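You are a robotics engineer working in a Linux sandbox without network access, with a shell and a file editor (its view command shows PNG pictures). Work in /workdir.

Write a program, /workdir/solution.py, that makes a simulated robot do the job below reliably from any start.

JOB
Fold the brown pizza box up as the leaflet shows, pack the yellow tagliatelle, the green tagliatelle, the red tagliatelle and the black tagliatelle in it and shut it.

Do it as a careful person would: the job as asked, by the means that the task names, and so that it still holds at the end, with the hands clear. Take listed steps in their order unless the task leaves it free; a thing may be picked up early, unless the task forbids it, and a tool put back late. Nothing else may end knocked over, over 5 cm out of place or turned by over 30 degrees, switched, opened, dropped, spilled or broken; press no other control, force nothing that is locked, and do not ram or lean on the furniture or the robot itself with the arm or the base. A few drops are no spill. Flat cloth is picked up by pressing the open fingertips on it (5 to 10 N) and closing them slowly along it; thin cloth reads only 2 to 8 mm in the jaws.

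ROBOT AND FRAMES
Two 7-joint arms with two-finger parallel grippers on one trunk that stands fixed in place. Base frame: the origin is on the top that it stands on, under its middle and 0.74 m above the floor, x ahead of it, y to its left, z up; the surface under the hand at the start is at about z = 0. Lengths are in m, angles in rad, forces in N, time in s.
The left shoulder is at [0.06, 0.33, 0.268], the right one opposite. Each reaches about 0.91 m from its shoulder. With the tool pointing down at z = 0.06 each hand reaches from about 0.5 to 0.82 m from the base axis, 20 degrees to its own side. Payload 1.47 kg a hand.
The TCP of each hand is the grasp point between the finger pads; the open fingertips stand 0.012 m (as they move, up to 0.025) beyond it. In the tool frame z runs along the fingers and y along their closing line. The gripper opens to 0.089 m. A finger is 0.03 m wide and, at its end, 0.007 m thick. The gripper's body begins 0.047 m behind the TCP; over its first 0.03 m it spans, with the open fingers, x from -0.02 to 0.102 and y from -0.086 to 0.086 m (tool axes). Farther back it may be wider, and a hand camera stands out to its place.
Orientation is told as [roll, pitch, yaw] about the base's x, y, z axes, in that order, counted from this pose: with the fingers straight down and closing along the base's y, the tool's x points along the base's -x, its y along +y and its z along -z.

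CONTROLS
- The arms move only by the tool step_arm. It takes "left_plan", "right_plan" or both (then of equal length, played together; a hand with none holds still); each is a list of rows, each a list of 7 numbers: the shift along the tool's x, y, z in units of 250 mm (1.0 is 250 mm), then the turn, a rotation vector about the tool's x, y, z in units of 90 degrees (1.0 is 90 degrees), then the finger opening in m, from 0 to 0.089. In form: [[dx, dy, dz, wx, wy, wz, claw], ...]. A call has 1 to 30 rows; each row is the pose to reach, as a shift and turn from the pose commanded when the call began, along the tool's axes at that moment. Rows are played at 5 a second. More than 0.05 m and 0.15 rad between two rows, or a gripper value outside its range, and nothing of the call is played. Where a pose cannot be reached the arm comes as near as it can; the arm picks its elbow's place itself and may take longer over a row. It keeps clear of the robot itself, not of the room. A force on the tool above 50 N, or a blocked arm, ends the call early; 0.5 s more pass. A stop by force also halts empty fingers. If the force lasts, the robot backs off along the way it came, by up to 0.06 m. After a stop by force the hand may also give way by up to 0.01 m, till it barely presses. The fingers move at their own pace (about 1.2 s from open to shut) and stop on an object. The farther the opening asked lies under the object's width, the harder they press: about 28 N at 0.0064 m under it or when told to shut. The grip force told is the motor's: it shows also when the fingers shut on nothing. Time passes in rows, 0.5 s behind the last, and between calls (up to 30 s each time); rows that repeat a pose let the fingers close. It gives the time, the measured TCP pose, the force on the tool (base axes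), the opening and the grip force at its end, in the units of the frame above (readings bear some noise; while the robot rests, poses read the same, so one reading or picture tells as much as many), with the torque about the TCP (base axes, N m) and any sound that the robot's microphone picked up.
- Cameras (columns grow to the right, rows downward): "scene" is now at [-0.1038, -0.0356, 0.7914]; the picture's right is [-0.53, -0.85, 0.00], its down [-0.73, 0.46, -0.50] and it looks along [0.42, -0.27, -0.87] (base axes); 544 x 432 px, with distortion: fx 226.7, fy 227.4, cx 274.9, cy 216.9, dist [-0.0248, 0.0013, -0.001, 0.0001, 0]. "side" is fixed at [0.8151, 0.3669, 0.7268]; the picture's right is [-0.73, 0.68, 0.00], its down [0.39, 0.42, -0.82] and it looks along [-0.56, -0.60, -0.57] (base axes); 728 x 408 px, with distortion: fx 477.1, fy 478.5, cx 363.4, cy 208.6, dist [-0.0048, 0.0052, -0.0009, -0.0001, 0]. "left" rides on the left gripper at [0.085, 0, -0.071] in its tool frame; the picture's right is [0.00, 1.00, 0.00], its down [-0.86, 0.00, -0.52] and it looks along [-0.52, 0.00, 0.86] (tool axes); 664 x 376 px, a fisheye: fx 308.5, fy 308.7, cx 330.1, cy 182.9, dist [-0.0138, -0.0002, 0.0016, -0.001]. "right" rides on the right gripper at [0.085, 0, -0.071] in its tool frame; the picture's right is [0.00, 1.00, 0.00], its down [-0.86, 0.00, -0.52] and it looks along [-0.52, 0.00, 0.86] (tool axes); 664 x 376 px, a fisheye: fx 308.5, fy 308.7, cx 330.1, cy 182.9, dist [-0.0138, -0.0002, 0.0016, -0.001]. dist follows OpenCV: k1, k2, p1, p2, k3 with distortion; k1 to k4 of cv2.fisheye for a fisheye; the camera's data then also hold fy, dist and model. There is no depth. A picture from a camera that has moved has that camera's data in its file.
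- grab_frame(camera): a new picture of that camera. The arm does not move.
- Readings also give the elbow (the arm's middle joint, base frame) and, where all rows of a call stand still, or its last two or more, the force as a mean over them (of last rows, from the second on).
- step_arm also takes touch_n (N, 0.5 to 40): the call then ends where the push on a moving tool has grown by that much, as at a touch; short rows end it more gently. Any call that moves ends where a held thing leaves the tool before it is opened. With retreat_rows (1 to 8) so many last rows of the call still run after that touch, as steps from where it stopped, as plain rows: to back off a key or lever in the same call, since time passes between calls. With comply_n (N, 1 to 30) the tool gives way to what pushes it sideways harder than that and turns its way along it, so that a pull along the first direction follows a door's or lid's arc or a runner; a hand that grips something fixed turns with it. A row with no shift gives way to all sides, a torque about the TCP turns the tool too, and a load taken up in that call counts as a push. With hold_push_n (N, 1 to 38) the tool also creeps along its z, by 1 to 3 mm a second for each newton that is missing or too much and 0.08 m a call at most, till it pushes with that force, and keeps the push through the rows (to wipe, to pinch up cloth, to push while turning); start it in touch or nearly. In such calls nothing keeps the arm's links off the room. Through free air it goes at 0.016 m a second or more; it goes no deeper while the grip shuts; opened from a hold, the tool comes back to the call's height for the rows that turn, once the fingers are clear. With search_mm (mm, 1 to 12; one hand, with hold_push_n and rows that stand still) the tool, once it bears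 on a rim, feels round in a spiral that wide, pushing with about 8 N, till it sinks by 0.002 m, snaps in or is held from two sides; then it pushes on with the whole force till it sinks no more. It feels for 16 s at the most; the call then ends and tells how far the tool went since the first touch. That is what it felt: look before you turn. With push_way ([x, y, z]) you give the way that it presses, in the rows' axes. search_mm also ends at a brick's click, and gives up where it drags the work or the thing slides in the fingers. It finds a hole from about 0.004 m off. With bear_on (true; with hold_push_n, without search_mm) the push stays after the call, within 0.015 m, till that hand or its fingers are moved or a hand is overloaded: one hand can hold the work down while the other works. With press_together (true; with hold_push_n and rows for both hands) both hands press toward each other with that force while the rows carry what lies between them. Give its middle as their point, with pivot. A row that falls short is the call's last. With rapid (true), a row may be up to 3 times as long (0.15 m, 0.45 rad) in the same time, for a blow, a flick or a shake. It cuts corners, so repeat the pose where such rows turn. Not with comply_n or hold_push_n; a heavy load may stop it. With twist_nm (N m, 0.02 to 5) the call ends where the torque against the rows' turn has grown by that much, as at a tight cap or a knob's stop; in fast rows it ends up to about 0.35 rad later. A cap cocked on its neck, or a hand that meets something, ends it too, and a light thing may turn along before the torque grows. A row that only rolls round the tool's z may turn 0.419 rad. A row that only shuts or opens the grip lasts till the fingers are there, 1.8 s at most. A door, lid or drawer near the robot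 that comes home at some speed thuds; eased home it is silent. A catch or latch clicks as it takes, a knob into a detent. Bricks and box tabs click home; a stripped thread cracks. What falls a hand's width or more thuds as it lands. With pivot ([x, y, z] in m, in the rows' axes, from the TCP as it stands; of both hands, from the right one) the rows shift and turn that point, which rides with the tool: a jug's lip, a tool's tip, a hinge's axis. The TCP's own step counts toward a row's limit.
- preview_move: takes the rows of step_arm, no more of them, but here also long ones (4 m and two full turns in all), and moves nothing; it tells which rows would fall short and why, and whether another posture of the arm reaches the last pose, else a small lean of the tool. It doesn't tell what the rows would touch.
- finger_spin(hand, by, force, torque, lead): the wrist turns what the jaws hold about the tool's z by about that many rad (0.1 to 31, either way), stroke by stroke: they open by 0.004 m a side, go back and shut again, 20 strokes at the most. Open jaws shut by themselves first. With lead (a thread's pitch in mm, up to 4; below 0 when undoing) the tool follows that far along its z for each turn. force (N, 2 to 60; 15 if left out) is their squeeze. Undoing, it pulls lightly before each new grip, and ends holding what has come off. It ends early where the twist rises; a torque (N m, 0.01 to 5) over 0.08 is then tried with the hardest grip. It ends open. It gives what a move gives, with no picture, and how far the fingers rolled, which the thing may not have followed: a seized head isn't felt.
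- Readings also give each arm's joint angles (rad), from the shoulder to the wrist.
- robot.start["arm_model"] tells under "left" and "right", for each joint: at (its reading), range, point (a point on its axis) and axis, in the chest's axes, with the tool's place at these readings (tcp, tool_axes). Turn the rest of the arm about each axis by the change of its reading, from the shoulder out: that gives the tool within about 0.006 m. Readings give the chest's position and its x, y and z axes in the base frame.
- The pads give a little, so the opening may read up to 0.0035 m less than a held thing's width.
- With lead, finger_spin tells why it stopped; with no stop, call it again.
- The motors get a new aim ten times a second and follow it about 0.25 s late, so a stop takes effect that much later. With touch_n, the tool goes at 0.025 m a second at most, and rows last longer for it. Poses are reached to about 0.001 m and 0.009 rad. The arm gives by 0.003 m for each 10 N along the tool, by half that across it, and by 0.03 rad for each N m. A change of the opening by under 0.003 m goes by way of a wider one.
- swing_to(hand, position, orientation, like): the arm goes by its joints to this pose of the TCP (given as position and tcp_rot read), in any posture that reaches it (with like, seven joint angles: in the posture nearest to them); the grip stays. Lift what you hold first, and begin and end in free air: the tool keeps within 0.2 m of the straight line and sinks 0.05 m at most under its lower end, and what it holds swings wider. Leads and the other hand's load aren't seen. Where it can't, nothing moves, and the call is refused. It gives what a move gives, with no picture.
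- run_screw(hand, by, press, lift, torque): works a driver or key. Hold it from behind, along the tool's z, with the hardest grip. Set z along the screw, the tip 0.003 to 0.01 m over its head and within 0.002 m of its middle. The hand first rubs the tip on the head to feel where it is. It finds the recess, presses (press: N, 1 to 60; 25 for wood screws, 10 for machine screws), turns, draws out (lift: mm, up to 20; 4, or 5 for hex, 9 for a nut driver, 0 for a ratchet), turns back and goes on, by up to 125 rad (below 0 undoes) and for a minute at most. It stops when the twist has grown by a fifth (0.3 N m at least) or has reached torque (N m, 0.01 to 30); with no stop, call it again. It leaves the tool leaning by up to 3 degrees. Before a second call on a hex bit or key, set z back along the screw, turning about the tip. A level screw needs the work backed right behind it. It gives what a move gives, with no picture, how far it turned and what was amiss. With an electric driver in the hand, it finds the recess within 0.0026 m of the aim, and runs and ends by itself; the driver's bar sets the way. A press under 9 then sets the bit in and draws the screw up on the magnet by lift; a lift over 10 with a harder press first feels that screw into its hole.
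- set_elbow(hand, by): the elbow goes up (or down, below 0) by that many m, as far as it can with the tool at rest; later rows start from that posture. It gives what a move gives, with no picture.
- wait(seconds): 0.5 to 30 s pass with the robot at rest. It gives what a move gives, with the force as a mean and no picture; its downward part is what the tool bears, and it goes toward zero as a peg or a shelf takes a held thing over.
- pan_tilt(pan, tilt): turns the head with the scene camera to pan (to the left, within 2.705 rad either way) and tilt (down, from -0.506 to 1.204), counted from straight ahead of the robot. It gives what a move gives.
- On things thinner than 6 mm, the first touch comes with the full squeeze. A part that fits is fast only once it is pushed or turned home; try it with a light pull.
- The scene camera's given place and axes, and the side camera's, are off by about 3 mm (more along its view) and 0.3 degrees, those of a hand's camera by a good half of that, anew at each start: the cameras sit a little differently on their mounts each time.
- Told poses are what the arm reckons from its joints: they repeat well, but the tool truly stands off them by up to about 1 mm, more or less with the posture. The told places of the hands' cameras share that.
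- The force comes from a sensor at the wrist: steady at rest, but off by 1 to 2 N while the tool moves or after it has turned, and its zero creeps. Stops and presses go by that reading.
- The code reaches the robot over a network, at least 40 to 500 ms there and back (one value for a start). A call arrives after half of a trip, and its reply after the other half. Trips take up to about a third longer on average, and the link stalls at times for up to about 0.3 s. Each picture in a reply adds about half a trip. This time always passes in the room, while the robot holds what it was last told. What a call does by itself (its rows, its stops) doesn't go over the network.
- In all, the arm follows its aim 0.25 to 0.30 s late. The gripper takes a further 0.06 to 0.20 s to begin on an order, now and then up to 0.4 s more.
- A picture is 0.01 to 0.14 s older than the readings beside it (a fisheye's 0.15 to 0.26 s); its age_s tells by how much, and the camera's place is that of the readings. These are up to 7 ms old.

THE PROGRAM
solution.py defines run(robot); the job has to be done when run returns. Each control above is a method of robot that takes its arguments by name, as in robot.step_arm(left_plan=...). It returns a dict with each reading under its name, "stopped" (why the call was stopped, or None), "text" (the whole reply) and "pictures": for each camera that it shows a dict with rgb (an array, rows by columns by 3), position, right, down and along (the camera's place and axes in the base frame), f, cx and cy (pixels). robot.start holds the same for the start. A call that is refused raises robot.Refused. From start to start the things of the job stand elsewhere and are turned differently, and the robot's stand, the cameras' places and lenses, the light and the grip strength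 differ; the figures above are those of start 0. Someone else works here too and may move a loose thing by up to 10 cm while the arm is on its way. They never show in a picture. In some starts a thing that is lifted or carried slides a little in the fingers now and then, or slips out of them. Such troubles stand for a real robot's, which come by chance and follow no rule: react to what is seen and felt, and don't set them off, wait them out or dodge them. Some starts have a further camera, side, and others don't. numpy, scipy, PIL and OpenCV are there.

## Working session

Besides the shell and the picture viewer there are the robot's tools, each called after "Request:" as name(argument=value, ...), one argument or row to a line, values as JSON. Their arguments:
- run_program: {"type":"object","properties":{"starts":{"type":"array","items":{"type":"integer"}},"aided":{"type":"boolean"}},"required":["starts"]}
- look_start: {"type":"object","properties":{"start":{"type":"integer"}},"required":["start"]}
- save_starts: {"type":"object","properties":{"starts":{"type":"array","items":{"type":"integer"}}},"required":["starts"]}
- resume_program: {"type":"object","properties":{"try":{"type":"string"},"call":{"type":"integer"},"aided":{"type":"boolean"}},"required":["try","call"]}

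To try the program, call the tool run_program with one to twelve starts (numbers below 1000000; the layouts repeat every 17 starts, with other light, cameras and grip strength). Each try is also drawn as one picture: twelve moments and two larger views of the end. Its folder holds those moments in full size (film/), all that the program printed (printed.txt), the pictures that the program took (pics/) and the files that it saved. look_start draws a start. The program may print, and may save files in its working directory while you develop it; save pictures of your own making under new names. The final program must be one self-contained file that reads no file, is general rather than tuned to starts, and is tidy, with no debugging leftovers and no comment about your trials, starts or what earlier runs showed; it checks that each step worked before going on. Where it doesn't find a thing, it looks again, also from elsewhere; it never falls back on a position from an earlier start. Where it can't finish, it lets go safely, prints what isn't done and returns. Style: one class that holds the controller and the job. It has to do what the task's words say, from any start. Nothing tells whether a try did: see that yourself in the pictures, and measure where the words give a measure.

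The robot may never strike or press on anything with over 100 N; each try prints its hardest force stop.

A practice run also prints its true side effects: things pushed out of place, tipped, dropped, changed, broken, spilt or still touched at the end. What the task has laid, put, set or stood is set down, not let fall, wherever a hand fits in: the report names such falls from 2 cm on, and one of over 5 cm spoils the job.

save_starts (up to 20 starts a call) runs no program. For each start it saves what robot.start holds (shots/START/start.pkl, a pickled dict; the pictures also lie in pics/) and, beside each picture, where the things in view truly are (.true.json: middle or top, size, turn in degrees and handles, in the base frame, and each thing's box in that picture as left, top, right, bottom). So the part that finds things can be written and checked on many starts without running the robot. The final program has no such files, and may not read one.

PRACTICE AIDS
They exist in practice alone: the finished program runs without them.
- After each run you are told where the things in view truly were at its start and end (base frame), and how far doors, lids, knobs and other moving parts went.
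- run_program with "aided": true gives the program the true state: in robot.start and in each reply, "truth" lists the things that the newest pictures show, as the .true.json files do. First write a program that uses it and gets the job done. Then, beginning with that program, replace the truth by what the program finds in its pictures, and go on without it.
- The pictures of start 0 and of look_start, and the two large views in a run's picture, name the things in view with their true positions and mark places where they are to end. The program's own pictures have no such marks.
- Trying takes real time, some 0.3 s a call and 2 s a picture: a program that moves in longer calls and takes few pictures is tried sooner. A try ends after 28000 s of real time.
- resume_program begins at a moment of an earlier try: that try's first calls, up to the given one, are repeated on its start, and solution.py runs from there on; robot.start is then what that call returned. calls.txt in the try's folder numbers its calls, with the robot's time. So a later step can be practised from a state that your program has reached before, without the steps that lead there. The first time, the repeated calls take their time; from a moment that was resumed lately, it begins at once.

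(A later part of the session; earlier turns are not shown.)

```bash
cd /workdir; wc -l src/*.py; cat src/d_place.py
```

```text
   317 src/a_head.py
    90 src/b_kin.py
   198 src/b_see.py
   409 src/c_core.py
   239 src/d_place.py
   519 src/e_act.py
   222 src/f_see.py
    68 src/g_run.py
  2062 total

    # ---- finding room for the box ----

    def sweep_cost(self, places, task):
        """The cost of the card's passing near the room, and of the fingers' passing near loose things."""
        places = np.asarray(places)
        rot, shift = inverse(turn(Z, places[..., 2])), places[..., None, :] * [1, 1, 0]
        gap = self.room_gap(task.sweep @ rot + shift, 0.0)
        tips = np.array([stroke[1][0] for stroke in task.strokes[::3]])
        loose = sample(self.clutter, tips @ rot + shift).min(-1) - 0.015
        return np.where(gap > 0.002, 0.4 * crowding(gap) + 0.5 * crowding(np.maximum(loose, -0.01)), np.inf)

    def rough_costs(self, places, task):
        """A quick estimate of what a task costs at each of many places."""
        def reach(paths):
            spine = np.array([[[p + rot[:, 2] * depth for depth in (0.01, -0.08, -0.27)]
                               for p, rot, _ in (path[k] for k in np.linspace(1, len(path) - 1, 4).astype(int))]
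                              for path in paths])
            spine = spine[np.unique((spine[:, :, 2] / 0.05).round().reshape(len(spine), -1), axis=0, return_index=True)[1]]
            spine = spine[::len(spine) // 16 + 1]
            points = (spine.reshape(-1, 3) @ inverse(turn(Z, places[:, 2])) + places[:, None] * [1, 1, 0]).reshape(-1, *spine.shape)
            gap = self.room_gap(points, np.array([0.02, 0.055, 0.06])).min(2)
            costs = {}
            for hand, arm in self.arms.items():
                way = points[..., 2, :2] - arm["point"][0, :2]
                stretch = np.interp(np.linalg.norm(way, axis=-1), [0.13, 0.19, 0.27, 0.34, 0.6, 0.66, 0.72],
                                    [6, 1.4, 0.9, 0.2, 0.3, 1, 6])
                cost = stretch.max(2) + crowding(gap) + 3 * (gap < 0)
                costs[hand] = cost.min(1), points[np.arange(len(places)), cost.argmin(1), :, 2, 1].mean(1)
            return costs

        work = reach(task.strokes)
        if not task.holds:
            return np.min([work[hand][0] + crowding(self.shoulder_gap(OTHER[hand], places)) for hand in task.hands], 0)
        hold, totals = reach(task.holds), []
        for hand, leftward in zip(HANDS, (1, -1)):
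            crossing = np.maximum(0, 0.08 - leftward * (work[hand][1] - hold[OTHER[hand]][1]))
            totals.append(work[hand][0] + hold[OTHER[hand]][0] + 6 * crossing)
        return np.minimum(*totals) + self.sweep_cost(places, task)

    def shoulder_gap(self, hand, places):
        """The room that one arm's shoulder leaves the other hand over the box."""
        return np.linalg.norm(places[:, :2] - self.arms[hand]["point"][0, :2], axis=1) - 0.22

    def chart(self, turns, squeeze):
        """A grid of places for the box (yaw, x, y), and for each how much the card there is in something's way.

        The card may brush what is in its way by as much as the squeeze.
        """
        loose = np.min([self.clutter, leaflet_distance(self.leaflet, MAP), self.wall_distance(MAP)], 0) + squeeze
        inside, fixed = self.table_margin(MAP), self.fixed_distance(MAP + 0.02 * Z) + squeeze
        ears = [name for name in PANELS if "ear" in name and self.folds[name] < 0]
        states = [{**self.folds, **dict.fromkeys(ears, splay)} for splay in EAR_SPLAY]
        nuisance = (loose < 0.002) + 0.015 * (fixed < 0) + 0.003 * (inside < 0)
        offset = ((self.place[:2] - MAP[0, 0, :2]) / CELL).round().astype(int) % 2
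        cells = np.s_[offset[0]::2, offset[1]::2]
        places, hits, gaps = [], [], []
        for yaw in self.place[2] + 2 * np.pi * np.arange(turns) / turns:
            whole, standing = np.zeros((2, 81, 81), np.uint8)
            for outline in (outline for folds in states for outline in outlines((0, 0, yaw), folds).values()):
                for shape in (whole, standing)[:1 + (outline[:, 2].max() > 0.015)]:
                    cv2.fillPoly(shape, [(16 * (outline[:, 1::-1] / CELL + 40)).round().astype(np.int32)], 1, shift=4)
            gap = cv2.erode(loose.astype("f4"), whole - cv2.erode(whole, None))
            gaps.append(np.minimum(gap, cv2.erode(fixed.astype("f4"), standing) - 0.006 if standing.any() else 1)[cells])
            tipping = np.minimum(inside, self.table_margin(MAP + 0.1 * turn(Z, yaw) @ Y)) < 0.07
            hits.append((cv2.filter2D(nuisance, -1, whole.astype(float)) + 5 * tipping)[cells])
            places.append(MAP[cells] + yaw * Z)
        gaps, start = np.array(gaps), np.linalg.norm(places[0][..., :2] - self.place[:2], axis=-1).argmin()
        blocked = gaps < min(0.001, gaps.flat[start] - 0.001)
        return np.array(places), np.maximum(hits, 0) + 1.5 * np.clip(1 - gaps / 0.02, 0, 2) ** 2 + 200 * blocked

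    def slide_paths(self, places, hits):
        """The effort of sliding the box to each charted place, and a function that gives the path to one."""
        node = np.arange(hits.size).reshape(hits.shape)
        start = np.linalg.norm(places[0, ..., :2] - self.place[:2], axis=-1).argmin()
        toll = np.maximum(hits - hits.flat[start], 0)
        pairs = [(node[:, :-1], node[:, 1:], 0.02), (node[:, :, :-1], node[:, :, 1:], 0.02), (node, np.roll(node, 1, 0), 0.035)]
        a, b, length = (np.concatenate([np.broadcast_to(pair[k], pair[0].shape).ravel() for pair in pairs]) for k in range(3))
        graph = sparse.csr_matrix((length * (1 + 3 * (toll.flat[a] + toll.flat[b])), (a, b)), (hits.size,) * 2)
        effort, before = sparse.csgraph.dijkstra(graph, False, start, True)

        def straightened(cells):
            line = np.linspace(cells[0], cells[-1], len(cells))
            tolls = [ndimage.map_coordinates(toll, path.T, order=1, mode="grid-wrap").sum() for path in (line, cells)]
            if len(cells) < 3 or tolls[0] < 1.2 * tolls[1] + 0.5:
                return [cells[-1]]
            return straightened(cells[:len(cells) // 2 + 1]) + straightened(cells[len(cells) // 2:])

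        def path_to(goal):
            nodes = [goal]
            while nodes[-1] != start:
                nodes.append(before[nodes[-1]])
            cells = np.array(np.unravel_index(nodes[::-1], hits.shape), float).T
            cells[:, 0] = np.unwrap(cells[:, 0], period=len(hits))
            corners = np.array(straightened(cells))
            steps = [2 * CELL, 2 * CELL, 2 * np.pi / len(hits)]
            return np.vstack([self.place, places[0, 0, 0] + corners[:, [1, 2, 0]] * steps])

        return effort, path_to

    def better_path(self, tasks, later, cost_here, turning, squeeze):
        """A path to a place where one of the tasks is easier than here, or None. Later tasks count a little."""
        places, hits = self.chart(36 if turning else 1, squeeze)
        effort, path_to = self.slide_paths(places, hits)
        places, extra = places.reshape(-1, 3), (1.2 if turning else 4) * effort + 0.5 * hits.ravel()
        near = np.flatnonzero(extra < extra.min() + 3)
        near = np.r_[effort.argmin(), np.random.default_rng(len(self.heard)).permutation(near)[:4000]]
        rough = np.array([self.rough_costs(places[near], task) for task in tasks])
        rest = np.minimum(rough, 4)
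        extra = extra[near] + 0.5 * (rest.sum(0) - rest.min(0)) / max(len(tasks) - 1, 1) ** 0.5
        extra += sum(0.3 * np.minimum(self.rough_costs(places[near], task), 4) / len(later) ** 0.5 for task in later)
        score, found = rough.min(0) + extra, []
        for attempt in range(30):
            k = score.argmin()
            if score[k] == np.inf or attempt >= 8 and len(found) >= 4:
                break
            task = tasks[rough[:, k].argmin()]
            plans = self.task_plans(places[near[k]], task) if k else []
            self.trace("candidate", places[near[k]] * [1, 1, 57.3], rough[:, k], extra[k], plans[0].cost if plans else None)
            if plans:
                found.append((plans[0].cost + extra[k], near[k], plans))
            apart = places[near] - places[near[k]]
            apart = np.hypot(np.linalg.norm(apart[:, :2], axis=1), 0.2 * wrap(apart[:, 2]))
            score += 0.6 * np.exp(-(apart / 0.06) ** 2)
            score[k] = np.inf
        here, goal = self.place, None
        for cost, node, plans in sorted(found, key=lambda entry: entry[0])[:4]:
            self.place = places[node]
            if cost < cost_here + extra[0] - 0.7 and self.routable(plans, plans[0].cost + 0.5):
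                goal = node
                break
        self.place = here
        return None if goal is None else path_to(goal)

    def make_room(self, names, later):
        """Moves the box till one of the named steps can be done well; gives that step, its task and its plans."""
        for attempt in range(12):
            tasks = [self.task(name, self.folds) for name in names]
            cost, choice = np.inf, None
            for k in np.argsort([self.rough_costs(self.place[None], task)[0] for task in tasks])[:2]:
                plans = self.routable(self.task_plans(self.place, tasks[k]), cost)
                if plans:
                    cost, choice = plans[0].cost, (names[k], tasks[k], plans)
            self.trace("here", choice and choice[0], round(cost, 2))
            if cost < EASY + 0.4 * attempt + 0.8 * (not self.walls() or "lid" in names):
                break
            folds = {**self.folds, **{key: angle for name in names for key, angle in RESTS.get(name, {}).items()}}
            if not self.move_box(tasks, [self.task(name, folds) for name in later], cost):
                break
            self.look("moved")
            choice = None
        if choice is None:
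            raise Hitch("there is no room to work on the box")
        return choice

    def move_box(self, tasks, later, cost_here):
        """Slides or drags the box toward a better place; the worse it stands, the more ways are tried."""
        ways = list(itertools.product(SQUEEZES, (True, False) if self.walls() else (False,)))
        ways = [way for way in ways if way[1] or not self.packed()]
        for squeeze, turning in ways if cost_here > HARD else ways[:1]:
            path = self.better_path(tasks, later, cost_here, turning, squeeze)
            if path is not None and (self.slide if turning else self.drag)(path):
                return True
        return False

    def walls(self):
        """Where the box can be taken hold of: points on its standing walls, each with the way outward."""
        grips = []
        for name, offsets in (("right side", (-0.05, 0, 0.05)), ("left side", (-0.05, 0, 0.05)), ("front wall", (0,)),
                              ("right lid wing", (0,)), ("left lid wing", (0,))):
            if self.folds[name] > 70 and ("lid" not in name or self.folds["back wall"] < 5):
                _, crease, out, _ = PANELS[name]
                point = crease - 0.0033 * out * (name == "front wall")
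                grips += [(point * [1, 1, 0] + offset * np.cross(Z, out), out) for offset in offsets]
        return grips

    def slide(self, path):
        """Takes the box by one of its standing walls and slides it as far along a path as one grip allows."""
        along = np.r_[0, np.cumsum(np.linalg.norm(np.diff(path, axis=0) * [1, 1, 0.2], axis=1))]
        depth, gap = (0.036, 0.03) if self.folds["back wall"] > 5 else (0.02, 0.044)
        grips = [(tip_pose(point + (depth + 0.015 * abs(np.sin(tilt))) * Z, upright(sign * out) @ turn(Y, tilt), 0.0), tilt)
                 for (point, out), sign, tilt in itertools.product(self.walls(), (1, -1), (0, -0.35, 0.35))]
        for share, limit in ((1, 2.2), (0.65, 2.5), (0.4, 3), (1, 5), (0.2, np.inf)):
            marks = np.linspace(0, share * along[-1], int(share * along[-1] / 0.015) + 2)
            places = np.transpose([np.interp(marks, along, column) for column in path.T])
            keys = places[np.linspace(0, len(places) - 1, 6).round().astype(int)]
            strokes = [[raised(placed(keys[0], (*shut[:2], gap)), 0.075), *(placed(key, shut) for key in keys),
                        raised(placed(keys[-1], (*shut[:2], gap)), 0.075)] for shut, _ in grips]
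            room = np.array([box_gap(HOME, self.folds, hand_balls(*shut[:2], gap)[4:], HAND_RADII[4:]) for shut, _ in grips])
            handicap = np.abs([tilt for _, tilt in grips]) - 100 * np.minimum(room + 0.005, 0)
            for plan in self.solo_plans(strokes, HANDS, handicap)[:3]:
                if plan.cost < limit and self.arrange(plan.goals, {plan.hand: gap}):
                    self.trace("slide", round(plan.cost, 2), plan.hand, share, places[-1] * [1, 1, 57.3], len(path) - 1)
                    if self.stayed("slide"):
                        self.pull(plan.hand, grips[plan.stroke][0], gap, places)
                    return True
        return False

    def pull(self, hand, shut, gap, places):
        self.move(hand, [placed(self.place, (*shut[:2], gap))], step=0.025)
        self.grip(hand, 0.0)
        if self.now[hand + "_opening"] < 0.0008:
            raise Hitch("the fingers missed the wall")
        error, fading = self.place - places[0], np.linspace(1, 0, len(places))[:, None]
        self.move(hand, [placed(place, shut) for place in (places + error * fading)[1:]], step=0.02, turn_step=0.1)
        for colour in self.packed():
            self.nests[colour] = standing(seen_from(self.place, self.nests[colour]), places[-1])
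        self.place = places[-1].copy()
        self.grip(hand, gap)
        self.shift(hand, 0.075 * Z)

    def drag(self, path):
        """Presses the fingertips on the box's base and draws it along the first leg of a path."""
        way = (next((place for place in path if np.linalg.norm(place - path[0]) > 0.025), path[-1]) - path[0]) * [1, 1, 0]
        way *= min(1, 0.13 / np.linalg.norm(way))
        stride = way * DRAG_SLIP + 0.008 * unit(way)
        points = [(0, y) for y in (-0.06, 0, 0.06, 0.12, 0.2, 0.25, 0.3) if y <= 0 or self.folds["back wall"] < 5]
        holds = self.hold_strokes(points, -Y, self.folds, leans=(0,), sides=(-0.3, 0, 0.3))
        strokes = [[placed(self.place + share * stride, pose) for share, pose in ((0, over), (0, touch), (1, touch), (1, over))]
                   for over, touch in holds]
        levers = np.array([touch[0] - 0.06 * Y for _, touch in holds]) * [1, 1, 0] @ turn(Z, self.place[2]).T
        handicap = 3 * np.abs(np.cross(levers, unit(way))[:, 2]) + np.abs(levers @ unit(way)) * (1 + 2 * (levers @ way < 0))
        for plan in self.solo_plans(strokes, HANDS, handicap)[:4]:
            if self.arrange(plan.goals, {plan.hand: 0.0}):
                self.trace("drag", round(plan.cost, 2), plan.hand, (self.place + way) * [1, 1, 57.3])
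                if self.stayed("drag"):
                    self.press(plan.hand, holds[plan.stroke], -9 * Z)
                    self.shift(plan.hand, stride, step=0.006)
                    self.place = self.place + way
                    self.shift(plan.hand, 0.012 * Z, step=0.006)
                    self.shift(plan.hand, 0.085 * Z)
                return True
        return False

    def stayed(self, tag):
        """Looks once more from where the hands hover; tells whether the box is still where it was planned for."""
        before = self.place.copy()
        self.look("before " + tag)
        return np.linalg.norm((self.place - before) * [1, 1, 0.3]) < 0.015
```

```bash
cd /workdir; cat src/c_core.py
```

```text
class PizzaBoxJob:
    """Drives both arms: looks, plans their postures, folds the box, packs it and shuts it."""

    def __init__(self, robot):
        self.robot = robot
        self.now = robot.start
        self.arms = {hand: read_arm(robot.start, hand) for hand in HANDS}
        self.aim = {hand: self.pose(hand) for hand in HANDS}
        self.vias, self.trail = {}, []
        self.shunned = [np.full(7, np.inf)]
        self.heard = ""
        self.place, self.leaflet, self.clutter, self.odds, self.room = HOME, None, None, None, None
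        self.table = np.array([0, 0, 0, 1, self.arms["left"]["point"][0, 1] + 0.12])
        self.folds = dict.fromkeys(PANELS, 0.0)
        self.nests = {}
        self.tints = {}
        self.mounts, self.mount_doubt = np.zeros_like(MOUNT_DOUBT), np.diag(MOUNT_DOUBT ** 2)
        self.bent, self.touched = set(), set()
        self.done, self.tries = [], Counter()

    # ---- readings and plain moves ----

    def pose(self, hand):
        rot = Rotation.from_euler("xyz", self.now[hand + "_tcp_rot"]).as_matrix() @ TOOL_DOWN
        return np.array(self.now[hand + "_position"]), rot, float(np.clip(self.now[hand + "_opening"], 0, WIDE))

    def tip(self, hand):
        p, rot, gap = self.pose(hand)
        return p + rot[:, 2] * fingertip(gap)

    def joints(self, hand):
        return np.array(self.now[hand + "_joint angles"])

    def force(self, hand):
        return np.array(self.now[hand + "_contact_force"])

    def try_move(self, hand, poses, step=0.04, turn_step=0.14, **options):
        """Plays a path of poses with one hand; tells whether it ran to its end."""
        path = between([self.aim[hand], *poses], step, turn_step)
        while path:
            p0, r0, _ = self.aim[hand]
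            part = path[:30]
            rows = [[*(r0.T @ (p - p0) / 0.25).tolist(),
                     *(Rotation.from_matrix(r0.T @ rot).as_rotvec() / (np.pi / 2)).tolist(), float(gap)]
                    for p, rot, gap in part]
            self.now = self.robot.step_arm(**{hand + "_plan": rows}, **options)
            self.heard += self.now["text"]
            stopped = self.now["stopped"] or ""
            if not stopped and "out of reach" not in self.now["text"]:
                self.aim[hand] = part[-1]
                path = path[30:]
                continue
            self.log("STOP", hand, stopped[:11] + stopped[28:90], [line[-40:] for line in self.now["text"].split("\n") if "reach" in line], "F", self.force(hand).round(), "at", self.tip(hand), "from", (1000 * (self.pose(hand)[0] - p0)).round(), "to", (1000 * (part[-1][0] - p0)).round(), stopped[8:22], when="as was asked" not in stopped)
            row = re.search(r"row (\d+)", stopped)
            row = min(int(row[1]), len(part)) if row else len(part)
            self.aim[hand] = (*self.pose(hand)[:2], part[row - 1][2])
            if "measured one" in stopped:
                self.aim[OTHER[hand]] = (*self.pose(OTHER[hand])[:2], self.aim[OTHER[hand]][2])
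            if not stopped and not close(self.aim[hand], part[-1]):
                self.shunned.append(self.joints(hand))
                return False
            if stopped and "left the tool" not in stopped:
                return False
            path = between([self.aim[hand], *path[row - bool(stopped):]], step * 1.01, turn_step * 1.01)
        return True

    def move(self, hand, poses, **options):
        if not self.try_move(hand, poses, **options):
            raise Hitch(f"the {hand} arm was stopped")

    def shift(self, hand, by, **options):
        self.move(hand, [(self.aim[hand][0] + by, *self.aim[hand][1:])], **options)

    def grip(self, hand, gap):
        self.try_move(hand, [(*self.aim[hand][:2], gap)])

    def wait(self, seconds):
        self.now = self.robot.wait(seconds=seconds)

    def swing(self, hand, q, halvings=2):
        """Takes an arm to a posture by its joints; where the robot refuses that, in shorter stretches or by rows."""
        p, rot = forward(self.arms[hand], q)[:2]
        angles = Rotation.from_matrix(rot @ TOOL_DOWN).as_euler("xyz")
        try:
            self.now = self.robot.swing_to(hand=hand, position=p.tolist(), orientation=angles.tolist(), like=q.tolist())
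        except self.robot.Refused as refusal:
            self.trace("REFUSED", hand, halvings, self.joints(hand), q, self.joints(OTHER[hand]), refusal)
            if halvings:
                return all(self.swing(hand, via, halvings - 1) for via in ((self.joints(hand) + q) / 2, q))
            self.log("BY ROWS", hand)
            poses = zip(*forward(self.arms[hand], np.linspace(self.joints(hand), q, 5)[1:])[:2])
            return (self.try_move(hand, [(*pose, self.aim[hand][2]) for pose in poses], step=0.025)
                    and np.abs(self.joints(hand) - q).max() < 0.4)
        self.aim[hand] = (*(self.pose(hand)[:2] if self.now["stopped"] else (p, rot)), self.aim[hand][2])
        self.log("SWING", hand, self.now["stopped"], self.joints(hand) - q, self.force(hand), when=self.now["stopped"] or np.abs(self.joints(hand) - q).max() > 0.15)
        return not self.now["stopped"] and np.abs(self.joints(hand) - q).max() < 0.4

    def retreat(self):
        """Sets down or lets go of what the hands hold, and takes them up; one that holds the box down goes last."""
        for hand in sorted(HANDS, key=lambda hand: self.force(hand)[2]):
            if self.holds_nest(hand):
                fall = self.tip(hand)[2]
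                self.try_move(hand, [raised(self.aim[hand], -fall)], step=0.01, touch_n=4)
            if self.now[hand + "_grasp_force"] > 2 and self.now[hand + "_opening"] > 0.0008:
                self.grip(hand, min(self.now[hand + "_opening"] + 0.02, WIDE))
            rise = 0.11 - self.tip(hand)[2]
            if rise > 0.01:
                self.try_move(hand, [raised(self.aim[hand], 0.01), raised(self.aim[hand], rise)], step=0.02)
        self.back_out()

    # ---- keeping clear ----

    def fixed_parts(self):
        """The camera mast and the arms' columns, as capsules."""
        return TRUNK + [(arm["point"][0] * [1, 1, 0], arm["point"][0], 0.07) for arm in self.arms.values()]

    def fixed_distance(self, points):
        return np.min([capsule_distance(points, a, b) - radius for a, b, radius in self.fixed_parts()], 0)

    def wall_distance(self, points):
        """The distance to the wall at the table's left end."""
        return self.table[4] + 0.02 - seen_from(self.table, points)[..., 1]

    def table_margin(self, points):
        """How far inside the table's edges some points lie."""
        return (self.table[3:] - np.abs(seen_from(self.table, points)[..., :2])).min(-1)

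    def table_behind(self):
        """Tells whether the table goes on behind the robot."""
        return bool(self.table_margin(-0.2 * X) > 0)

    def map_room(self):
        """Charts the distance to what the arms must not touch; till the leaflet is found, that is all that is low."""
        points = MAP[::2, ::2, None] + np.arange(42)[:, None] * 2 * CELL * Z
        things = points[..., 2] - HEADROOM if self.leaflet is None else leaflet_distance(self.leaflet, points)
        self.room, self.vias = np.min([self.fixed_distance(points), self.wall_distance(points), things], 0), {}

    def room_gap(self, points, radii):
        """The gap from each set of balls to the leaflet, the wall, the camera mast and the arms' columns."""
        return (sample(self.room, points, 2 * CELL) - radii).min(-1)

    def balls(self, hand, q, gap):
        p, rot, links, _ = forward(self.arms[hand], q)
        return np.concatenate([links, hand_balls(p, rot, gap)], -2)

    def arm_gap(self, hand, balls):
        """The gap from an arm to the room and to its own upper parts."""
        radii = self.arms[hand]["radius"]
        gap = self.room_gap(balls[..., 4:, :], radii[4:])
        gap = np.minimum(gap, (self.wall_distance(balls[..., 2:4, :]) - radii[2:4]).min(-1))
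        inner = np.linalg.norm(balls[..., :5, None, :] - balls[..., None, 13:, :], axis=-1)
        return np.minimum(gap, (inner - radii[:5, None] - radii[13:]).min((-1, -2)) - 0.012)

    def joint_room(self, hand, q):
        low, high = self.arms[hand]["range"].T
        shunned = np.abs(q[..., None, :] - self.shunned).max(-1).min(-1) < 0.25
        return np.minimum(q - low, high - q).min(-1) * ~shunned

    def postures(self, hand, strokes, keep=40, handicap=0.0):
        """The best ways for an arm to play any one of several paths, each with the balls that it sweeps."""
        arm = self.arms[hand]
        keys = key_poses(strokes[0])
        p, rot, gap = (np.array([[stroke[k][i] for k in keys] for stroke in strokes]) for i in range(3))
        handicap = np.broadcast_to(handicap, len(strokes))
        able = np.flatnonzero(self.room_gap(hand_balls(p, rot, gap), HAND_RADII).min(1) > 0)
        q = backward(arm, p[able, 0, None], rot[able, 0, None], np.linspace(-2.85, 2.85, 20))
        which = np.broadcast_to(able[:, None], q.shape[:-1]).ravel()
        q = q.reshape(-1, 7)
        good = (self.joint_room(hand, q) > 0.1) & (np.abs(q[:, 1]) < 1.25) & (np.abs(q[:, 2]) < 1.9)
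        which, q = which[good], q[good]
        if not len(which):
            return []
        oddness = (0.15 * np.abs(q - self.joints(hand)).max(1) + 1.2 * (np.cos(q[:, 4]) < 0) + 0.15 * q[:, 2] ** 2
                   + handicap[which])
        order = fairly_ranked(oddness + 0.3 * np.abs(np.sin(q[:, 4])), which)[:max(500, 4 * keep)]
        which, oddness, path = which[order], oddness[order], [q[order]]
        for k in range(1, len(keys)):
            path.append(follow(arm, path[-1], p[which, k], rot[which, k]))
        path = np.stack(path, 1)
        tcp, axes, links, _ = forward(arm, path)
        balls = np.concatenate([links, hand_balls(tcp, axes, gap[which])], -2)
        clear, room = self.arm_gap(hand, balls).min(1), self.joint_room(hand, path).min(1)
        good = (clear > 0) & (room > 0.08) & (np.linalg.norm(tcp - p[which], axis=-1).max(1) < 0.002)
        straight_wrist = np.maximum(0, 0.3 - np.abs(path[:, :, 5]).min(1)) + 0.3 * (np.ptp(np.sign(path[:, :, 5]), axis=1) > 0)
        cost = (oddness + crowding(clear) + 4 * np.maximum(0, 0.25 - room) + 2.5 * straight_wrist
                + 0.15 * np.abs(np.diff(path, axis=1)).max(2).sum(1) + 0.3 * np.abs(np.sin(path[:, :, 4])).mean(1))
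        order = np.flatnonzero(good)[fairly_ranked(cost[good], which[good])][:keep]
        return [Way(cost[k], which[k], path[k, 0], balls[k].reshape(-1, 3)) for k in order]

    def pair_gaps(self, hand, balls, other_balls):
        """The gaps between each set of balls that one arm sweeps and each that the other one sweeps."""
        a, b = np.array(balls), np.array(other_balls)
        return gaps_between(a, np.resize(self.arms[hand]["berth"], a.shape[1]),
                            b, np.resize(self.arms[OTHER[hand]]["berth"], b.shape[1]))

    def posture_gap(self, hand, q, other):
        """The gap from an arm in each posture q to everything, while the other arm stands at other."""
        balls, radii = self.balls(hand, q, self.aim[hand][2]), self.arms[hand]["radius"]
        apart = self.pair_gaps(hand, balls.reshape(-1, len(radii), 3), [self.balls(OTHER[hand], other, self.aim[OTHER[hand]][2])])
        gap = np.minimum(self.arm_gap(hand, balls), box_gap(self.place, self.folds, balls, radii, 0.03) - 0.005)
        return np.minimum(gap, apart.reshape(gap.shape))

    def can_swing(self, hand, start, end, other, margin=0.015):
        """Tells for pairs of postures whether the joints may go straight from one to the other."""
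        start, end = np.broadcast_arrays(np.atleast_2d(start), np.atleast_2d(end))
        share = np.linspace(0, 1, 16)
        q = start[:, None] + (end - start)[:, None] * share[:, None]
        gap, tcp = self.posture_gap(hand, q, other), forward(self.arms[hand], q)[0]
        allowed = np.minimum(gap[:, :1] + 0.1 * share, gap[:, -1:] + 0.1 * (1 - share)) - 0.002
        stray = np.linalg.norm(tcp - tcp[:, :1] - (tcp[:, -1:] - tcp[:, :1]) * share[:, None], axis=-1).max(1)
        sink = np.minimum(tcp[:, 0, 2], tcp[:, -1, 2]) - tcp[..., 2].min(1)
        return (stray < 0.18) & (sink < 0.04) & (gap >= np.minimum(allowed, margin)).all(1)

    def via_postures(self, hand):
        """Postures in free air that a swing may pass through, the most natural ones first."""
        if hand not in self.vias:
            foot, rng = self.arms[hand]["point"][0] * [1, 1, 0], np.random.default_rng(1)
            ahead = rng.uniform((0.22, -0.7, 0.14), (0.45, 1.3, 0.38), (110, 3))
            behind = rng.uniform((0.15, 1.0, 0.14), (0.45, 3.0, 0.45), (110 * self.table_behind(), 3))
            reach, bearing, height = np.vstack([ahead, behind]).T
            points = foot + reach[:, None] * (turn(Z, -np.sign(foot[1]) * bearing) @ X) + height[:, None] * Z
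            strokes = [[(point, turn(Z, rng.uniform(-np.pi, np.pi)) @ TOOL_DOWN, WIDE)] for point in points]
            q = np.array([way.posture for way in self.postures(hand, strokes, keep=10000)])
            q = q[self.arm_gap(hand, self.balls(hand, q, WIDE)) > 0.025]
            oddness = np.abs(q[:, 2]) + np.abs(q[:, 4])
            chosen, apart = [], np.full(len(q), 10.0)
            for _ in range(len(strokes)):
                chosen.append(np.argmax(apart / (1 + oddness)))
                apart = np.minimum(apart, np.linalg.norm(q - q[chosen[-1]], axis=1))
            self.vias[hand] = q[chosen]
        return self.vias[hand]

    def escapes(self, hand, q):
        """Postures into which an arm comes from q by taking its tool up and away from its own column."""
        arm = self.arms[hand]
        p, rot = forward(arm, q)[:2]
        radial = (p - arm["point"][0]) * [1, 1, 0]
        up, out, swivel = np.array(list(itertools.product((0.08, 0.2), (0, 0.12), (-0.9, -0.4, 0, 0.4, 0.9)))).T
        q = np.tile(q, (len(up), 1))
        for share in (0.5, 1):
            spin = turn(Z, share * swivel)
            q = follow(arm, q, p - radial + apply(spin, radial + share * out[:, None] * unit(radial)) + share * up[:, None] * Z,
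                       spin @ rot)
        return q

    def route(self, hand, start, end, other, rounds):
        """The postures to swing through from start to end, or None: grows a tree from either end."""
        if np.abs(end - start).max() < 0.01:
            return []
        if self.posture_gap(hand, end, other) < -0.001:
            return None
        if self.can_swing(hand, start, end, other)[0]:
            return [end]
        rng, trees, tried = np.random.default_rng(2), [[[start]], [[end]]], set()
        for attempt in range(rounds + 1):
            for tree in trees:
                tips = np.array([branch[-1] for branch in tree])
                if attempt == 0:
                    q = self.escapes(hand, tips[0])
                else:
                    roots = rng.integers(len(tips), size=80 * (attempt > 1))
                    q = np.vstack([self.via_postures(hand)[attempt % 2::2], tips[roots] + rng.normal(0, 0.35, (len(roots), 7))])
                q = q[(self.joint_room(hand, q) > 0.1) & (self.posture_gap(hand, q, other) > 0.015)]
                apart = np.abs(q[:, None] - tips).max(2)
                q, apart = q[apart.min(1) > 0], apart[apart.min(1) > 0]
                if len(q):
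                    good = self.can_swing(hand, tips[apart.argmin(1)], q, other)
                    tree += [tree[k] + [node] for k, node in zip(apart.argmin(1)[good], q[good])]
            tips = [np.array([branch[-1] for branch in tree]) for tree in trees]
            effort = [np.array([swing_time(branch) for branch in tree]) for tree in trees]
            apart = np.abs(tips[0][:, None] - tips[1]).max(2)
            total = effort[0][:, None] + effort[1] + 2 * apart + (apart > 0)
            pairs = [pair for pair in zip(*np.unravel_index(np.argsort(total, None), total.shape)) if pair not in tried][:100]
            tried.update(pairs)
            if pairs:
                a, b = np.transpose(pairs)
                for k in np.flatnonzero(self.can_swing(hand, tips[0][a], tips[1][b], other))[:1]:
                    return self.shortened(hand, trees[0][a[k]] + trees[1][b[k]][::-1], other)
        return None

    def shortened(self, hand, path, other):
        out, at = [], 0
        while at < len(path) - 1:
            good = self.can_swing(hand, path[at], path[at + 1:], other)
            good[0] = True
            at += 1 + np.flatnonzero(good)[-1]
            out.append(path[at])
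        return out

    def waiting_postures(self, hand, swept):
        """Postures, handiest first, in which an arm is clear of the balls that the other one sweeps."""
        q = np.vstack([self.joints(hand), self.via_postures(hand)])
        balls, radii = self.balls(hand, q, self.aim[hand][2]), self.arms[hand]["radius"]
        gap = self.pair_gaps(hand, balls, [swept])[:, 0]
        gap[1:] = np.minimum(gap[1:], box_gap(self.place, self.folds, balls[1:], radii))
        cost = np.abs(q - q[0]).max(1) - 12 * np.minimum(gap, 0.15)
        cost[1:] += 2 + np.abs(q[1:, 2]) + np.abs(q[1:, 4])
        return q[gap > 0.02][np.argsort(cost[gap > 0.02])]

    def schedule(self, goals):
        """An order of swings that takes the arms to their goal postures, or None."""
        start = {hand: self.joints(hand) for hand in HANDS}
        direct = [[(hand, goals[hand]), (OTHER[hand], goals[OTHER[hand]])] for hand in HANDS]
        aside = {}
        for hand in HANDS:
            sweep = np.linspace(start[OTHER[hand]], goals[OTHER[hand]], 6)
            aside[hand] = self.waiting_postures(hand, self.balls(OTHER[hand], sweep, WIDE).reshape(-1, 3))[:3]
        one_aside = [[(hand, aside[hand][k]), *order] for k in range(3) for hand, order in zip(HANDS[::-1], direct)
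                     if k < len(aside[hand])]
        both_aside = [[first[0], second[0], *order] for first, second in itertools.permutations(one_aside[:2])
                      for order in direct]
        for orders, rounds in ((direct, 1), (one_aside[:2], 1), (one_aside[2:], 1), (direct, 4), (one_aside[:2], 4),
                               (both_aside, 4)):
            found = [swings for swings in (self.swings_for(order, start, rounds) for order in orders) if swings is not None]
            if found:
                return min(found, key=lambda swings: sum(
                    swing_time([start[hand]] + [q for h, q in swings if h == hand]) for hand in HANDS))
        return None

    def swings_for(self, order, start, rounds):
        at, swings = dict(start), []
        for hand, q in order:
            route = self.route(hand, at[hand], q, at[OTHER[hand]], rounds)
            if route is None:
                return None
            swings += [(hand, via) for via in route]
            at[hand] = q
        return swings

    def arrange(self, goals, gaps, swings=None):
        """Swings the arms to their goal postures and sets their openings; tells whether that worked."""
        for hand, gap in gaps.items():
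            if gap < self.aim[hand][2] - 0.003:
                self.grip(hand, gap)
        swings = self.schedule(goals) if swings is None else swings
        self.log("NO ROUTE", when=swings is None)
        if swings is None:
            return False
        self.trail = []
        for hand, q in swings:
            self.trail.append((hand, self.joints(hand)))
            if not self.swing(hand, q):
                self.shunned += [q, goals[hand]]
                return False
        self.trail += goals.items()
        for hand, gap in gaps.items():
            if gap > self.aim[hand][2] + 0.003:
                self.grip(hand, gap)
        return True

    def back_out(self):
        """If the arms stand close together, takes them back through the postures by which they came."""
        while self.trail and self.pair_gaps("left", *([self.balls(hand, self.joints(hand), WIDE)] for hand in HANDS)) < 0.04:
            hand, q = self.trail.pop()
            if not (self.can_swing(hand, self.joints(hand), q, self.joints(OTHER[hand]), 0.0)[0] and self.swing(hand, q)):
                return

    def solo_plans(self, strokes, hands=HANDS, handicap=0.0):
        """Plans, best first, to play one of the strokes with one hand while the other one keeps out of the way."""
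        plans = []
        for hand in hands:
            for way in self.postures(hand, strokes, 6, handicap):
                for rest in self.waiting_postures(OTHER[hand], way.balls)[:1]:
                    shift = np.abs(rest - self.joints(OTHER[hand])).max()
                    plans.append(Plan(way.cost + 0.15 * shift + 0.2 * (shift > 0), hand, way.stroke,
                                      {hand: way.posture, OTHER[hand]: rest}))
        return self.varied(plans)

    def task_plans(self, place, task):
        """Plans, best first, to do a task on the box at a place."""
        def there(paths):
            return [[placed(place, pose) for pose in path] for path in paths]

        strokes, holds, plans = there(task.strokes), there(task.holds), []
        if not holds:
            return self.solo_plans(strokes, task.hands, task.handicap[:, 0])
        sweep = self.sweep_cost(place, task)
        overhang = 50.0 * (self.table_margin(np.array([hold[1][0] + 0.024 * hold[1][1][:, 2] for hold in holds])) < 0.015)
        for hand in task.hands if sweep < np.inf else ():
            ways = self.postures(hand, strokes, 24, task.handicap.min(1))
            props = self.postures(OTHER[hand], holds, 240 // len(holds[0]), overhang) if ways else []
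            if not props:
                continue
            gaps = self.pair_gaps(hand, [way.balls for way in ways], [way.balls for way in props])
            cost = (task.handicap - task.handicap.min(1, keepdims=True))[np.ix_([w.stroke for w in ways], [w.stroke for w in props])]
            cost += np.add.outer([way.cost for way in ways], [way.cost for way in props]) + sweep
            cost = np.where((gaps > 0) & (cost < 50), cost + crowding(gaps), np.inf)
            pairs = {*enumerate(cost.argmin(1)), *zip(cost.argmin(0), itertools.count())}
            plans += [Plan(cost[i, j], hand, ways[i].stroke, {hand: ways[i].posture, OTHER[hand]: props[j].posture},
                           props[j].stroke) for i, j in pairs if cost[i, j] < np.inf]
        return self.varied(plans)

    def varied(self, plans, count=5):
        """The best few plans that differ in the arms' postures."""
        chosen = []
        for plan in sorted(plans, key=lambda plan: plan.cost):
            if len(chosen) < count and all(max(np.abs(plan.goals[hand] - other.goals[hand]).max() for hand in HANDS) > 0.7
                                           for other in chosen):
                chosen.append(plan)
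        return chosen

    def routable(self, plans, limit=np.inf):
        """The plans from the first one on that costs less than the limit and whose postures the arms can get to."""
        for k, plan in enumerate(plans[:3]):
            if plan.cost < limit and self.schedule(plan.goals) is not None:
                return plans[k:]
        return []
```

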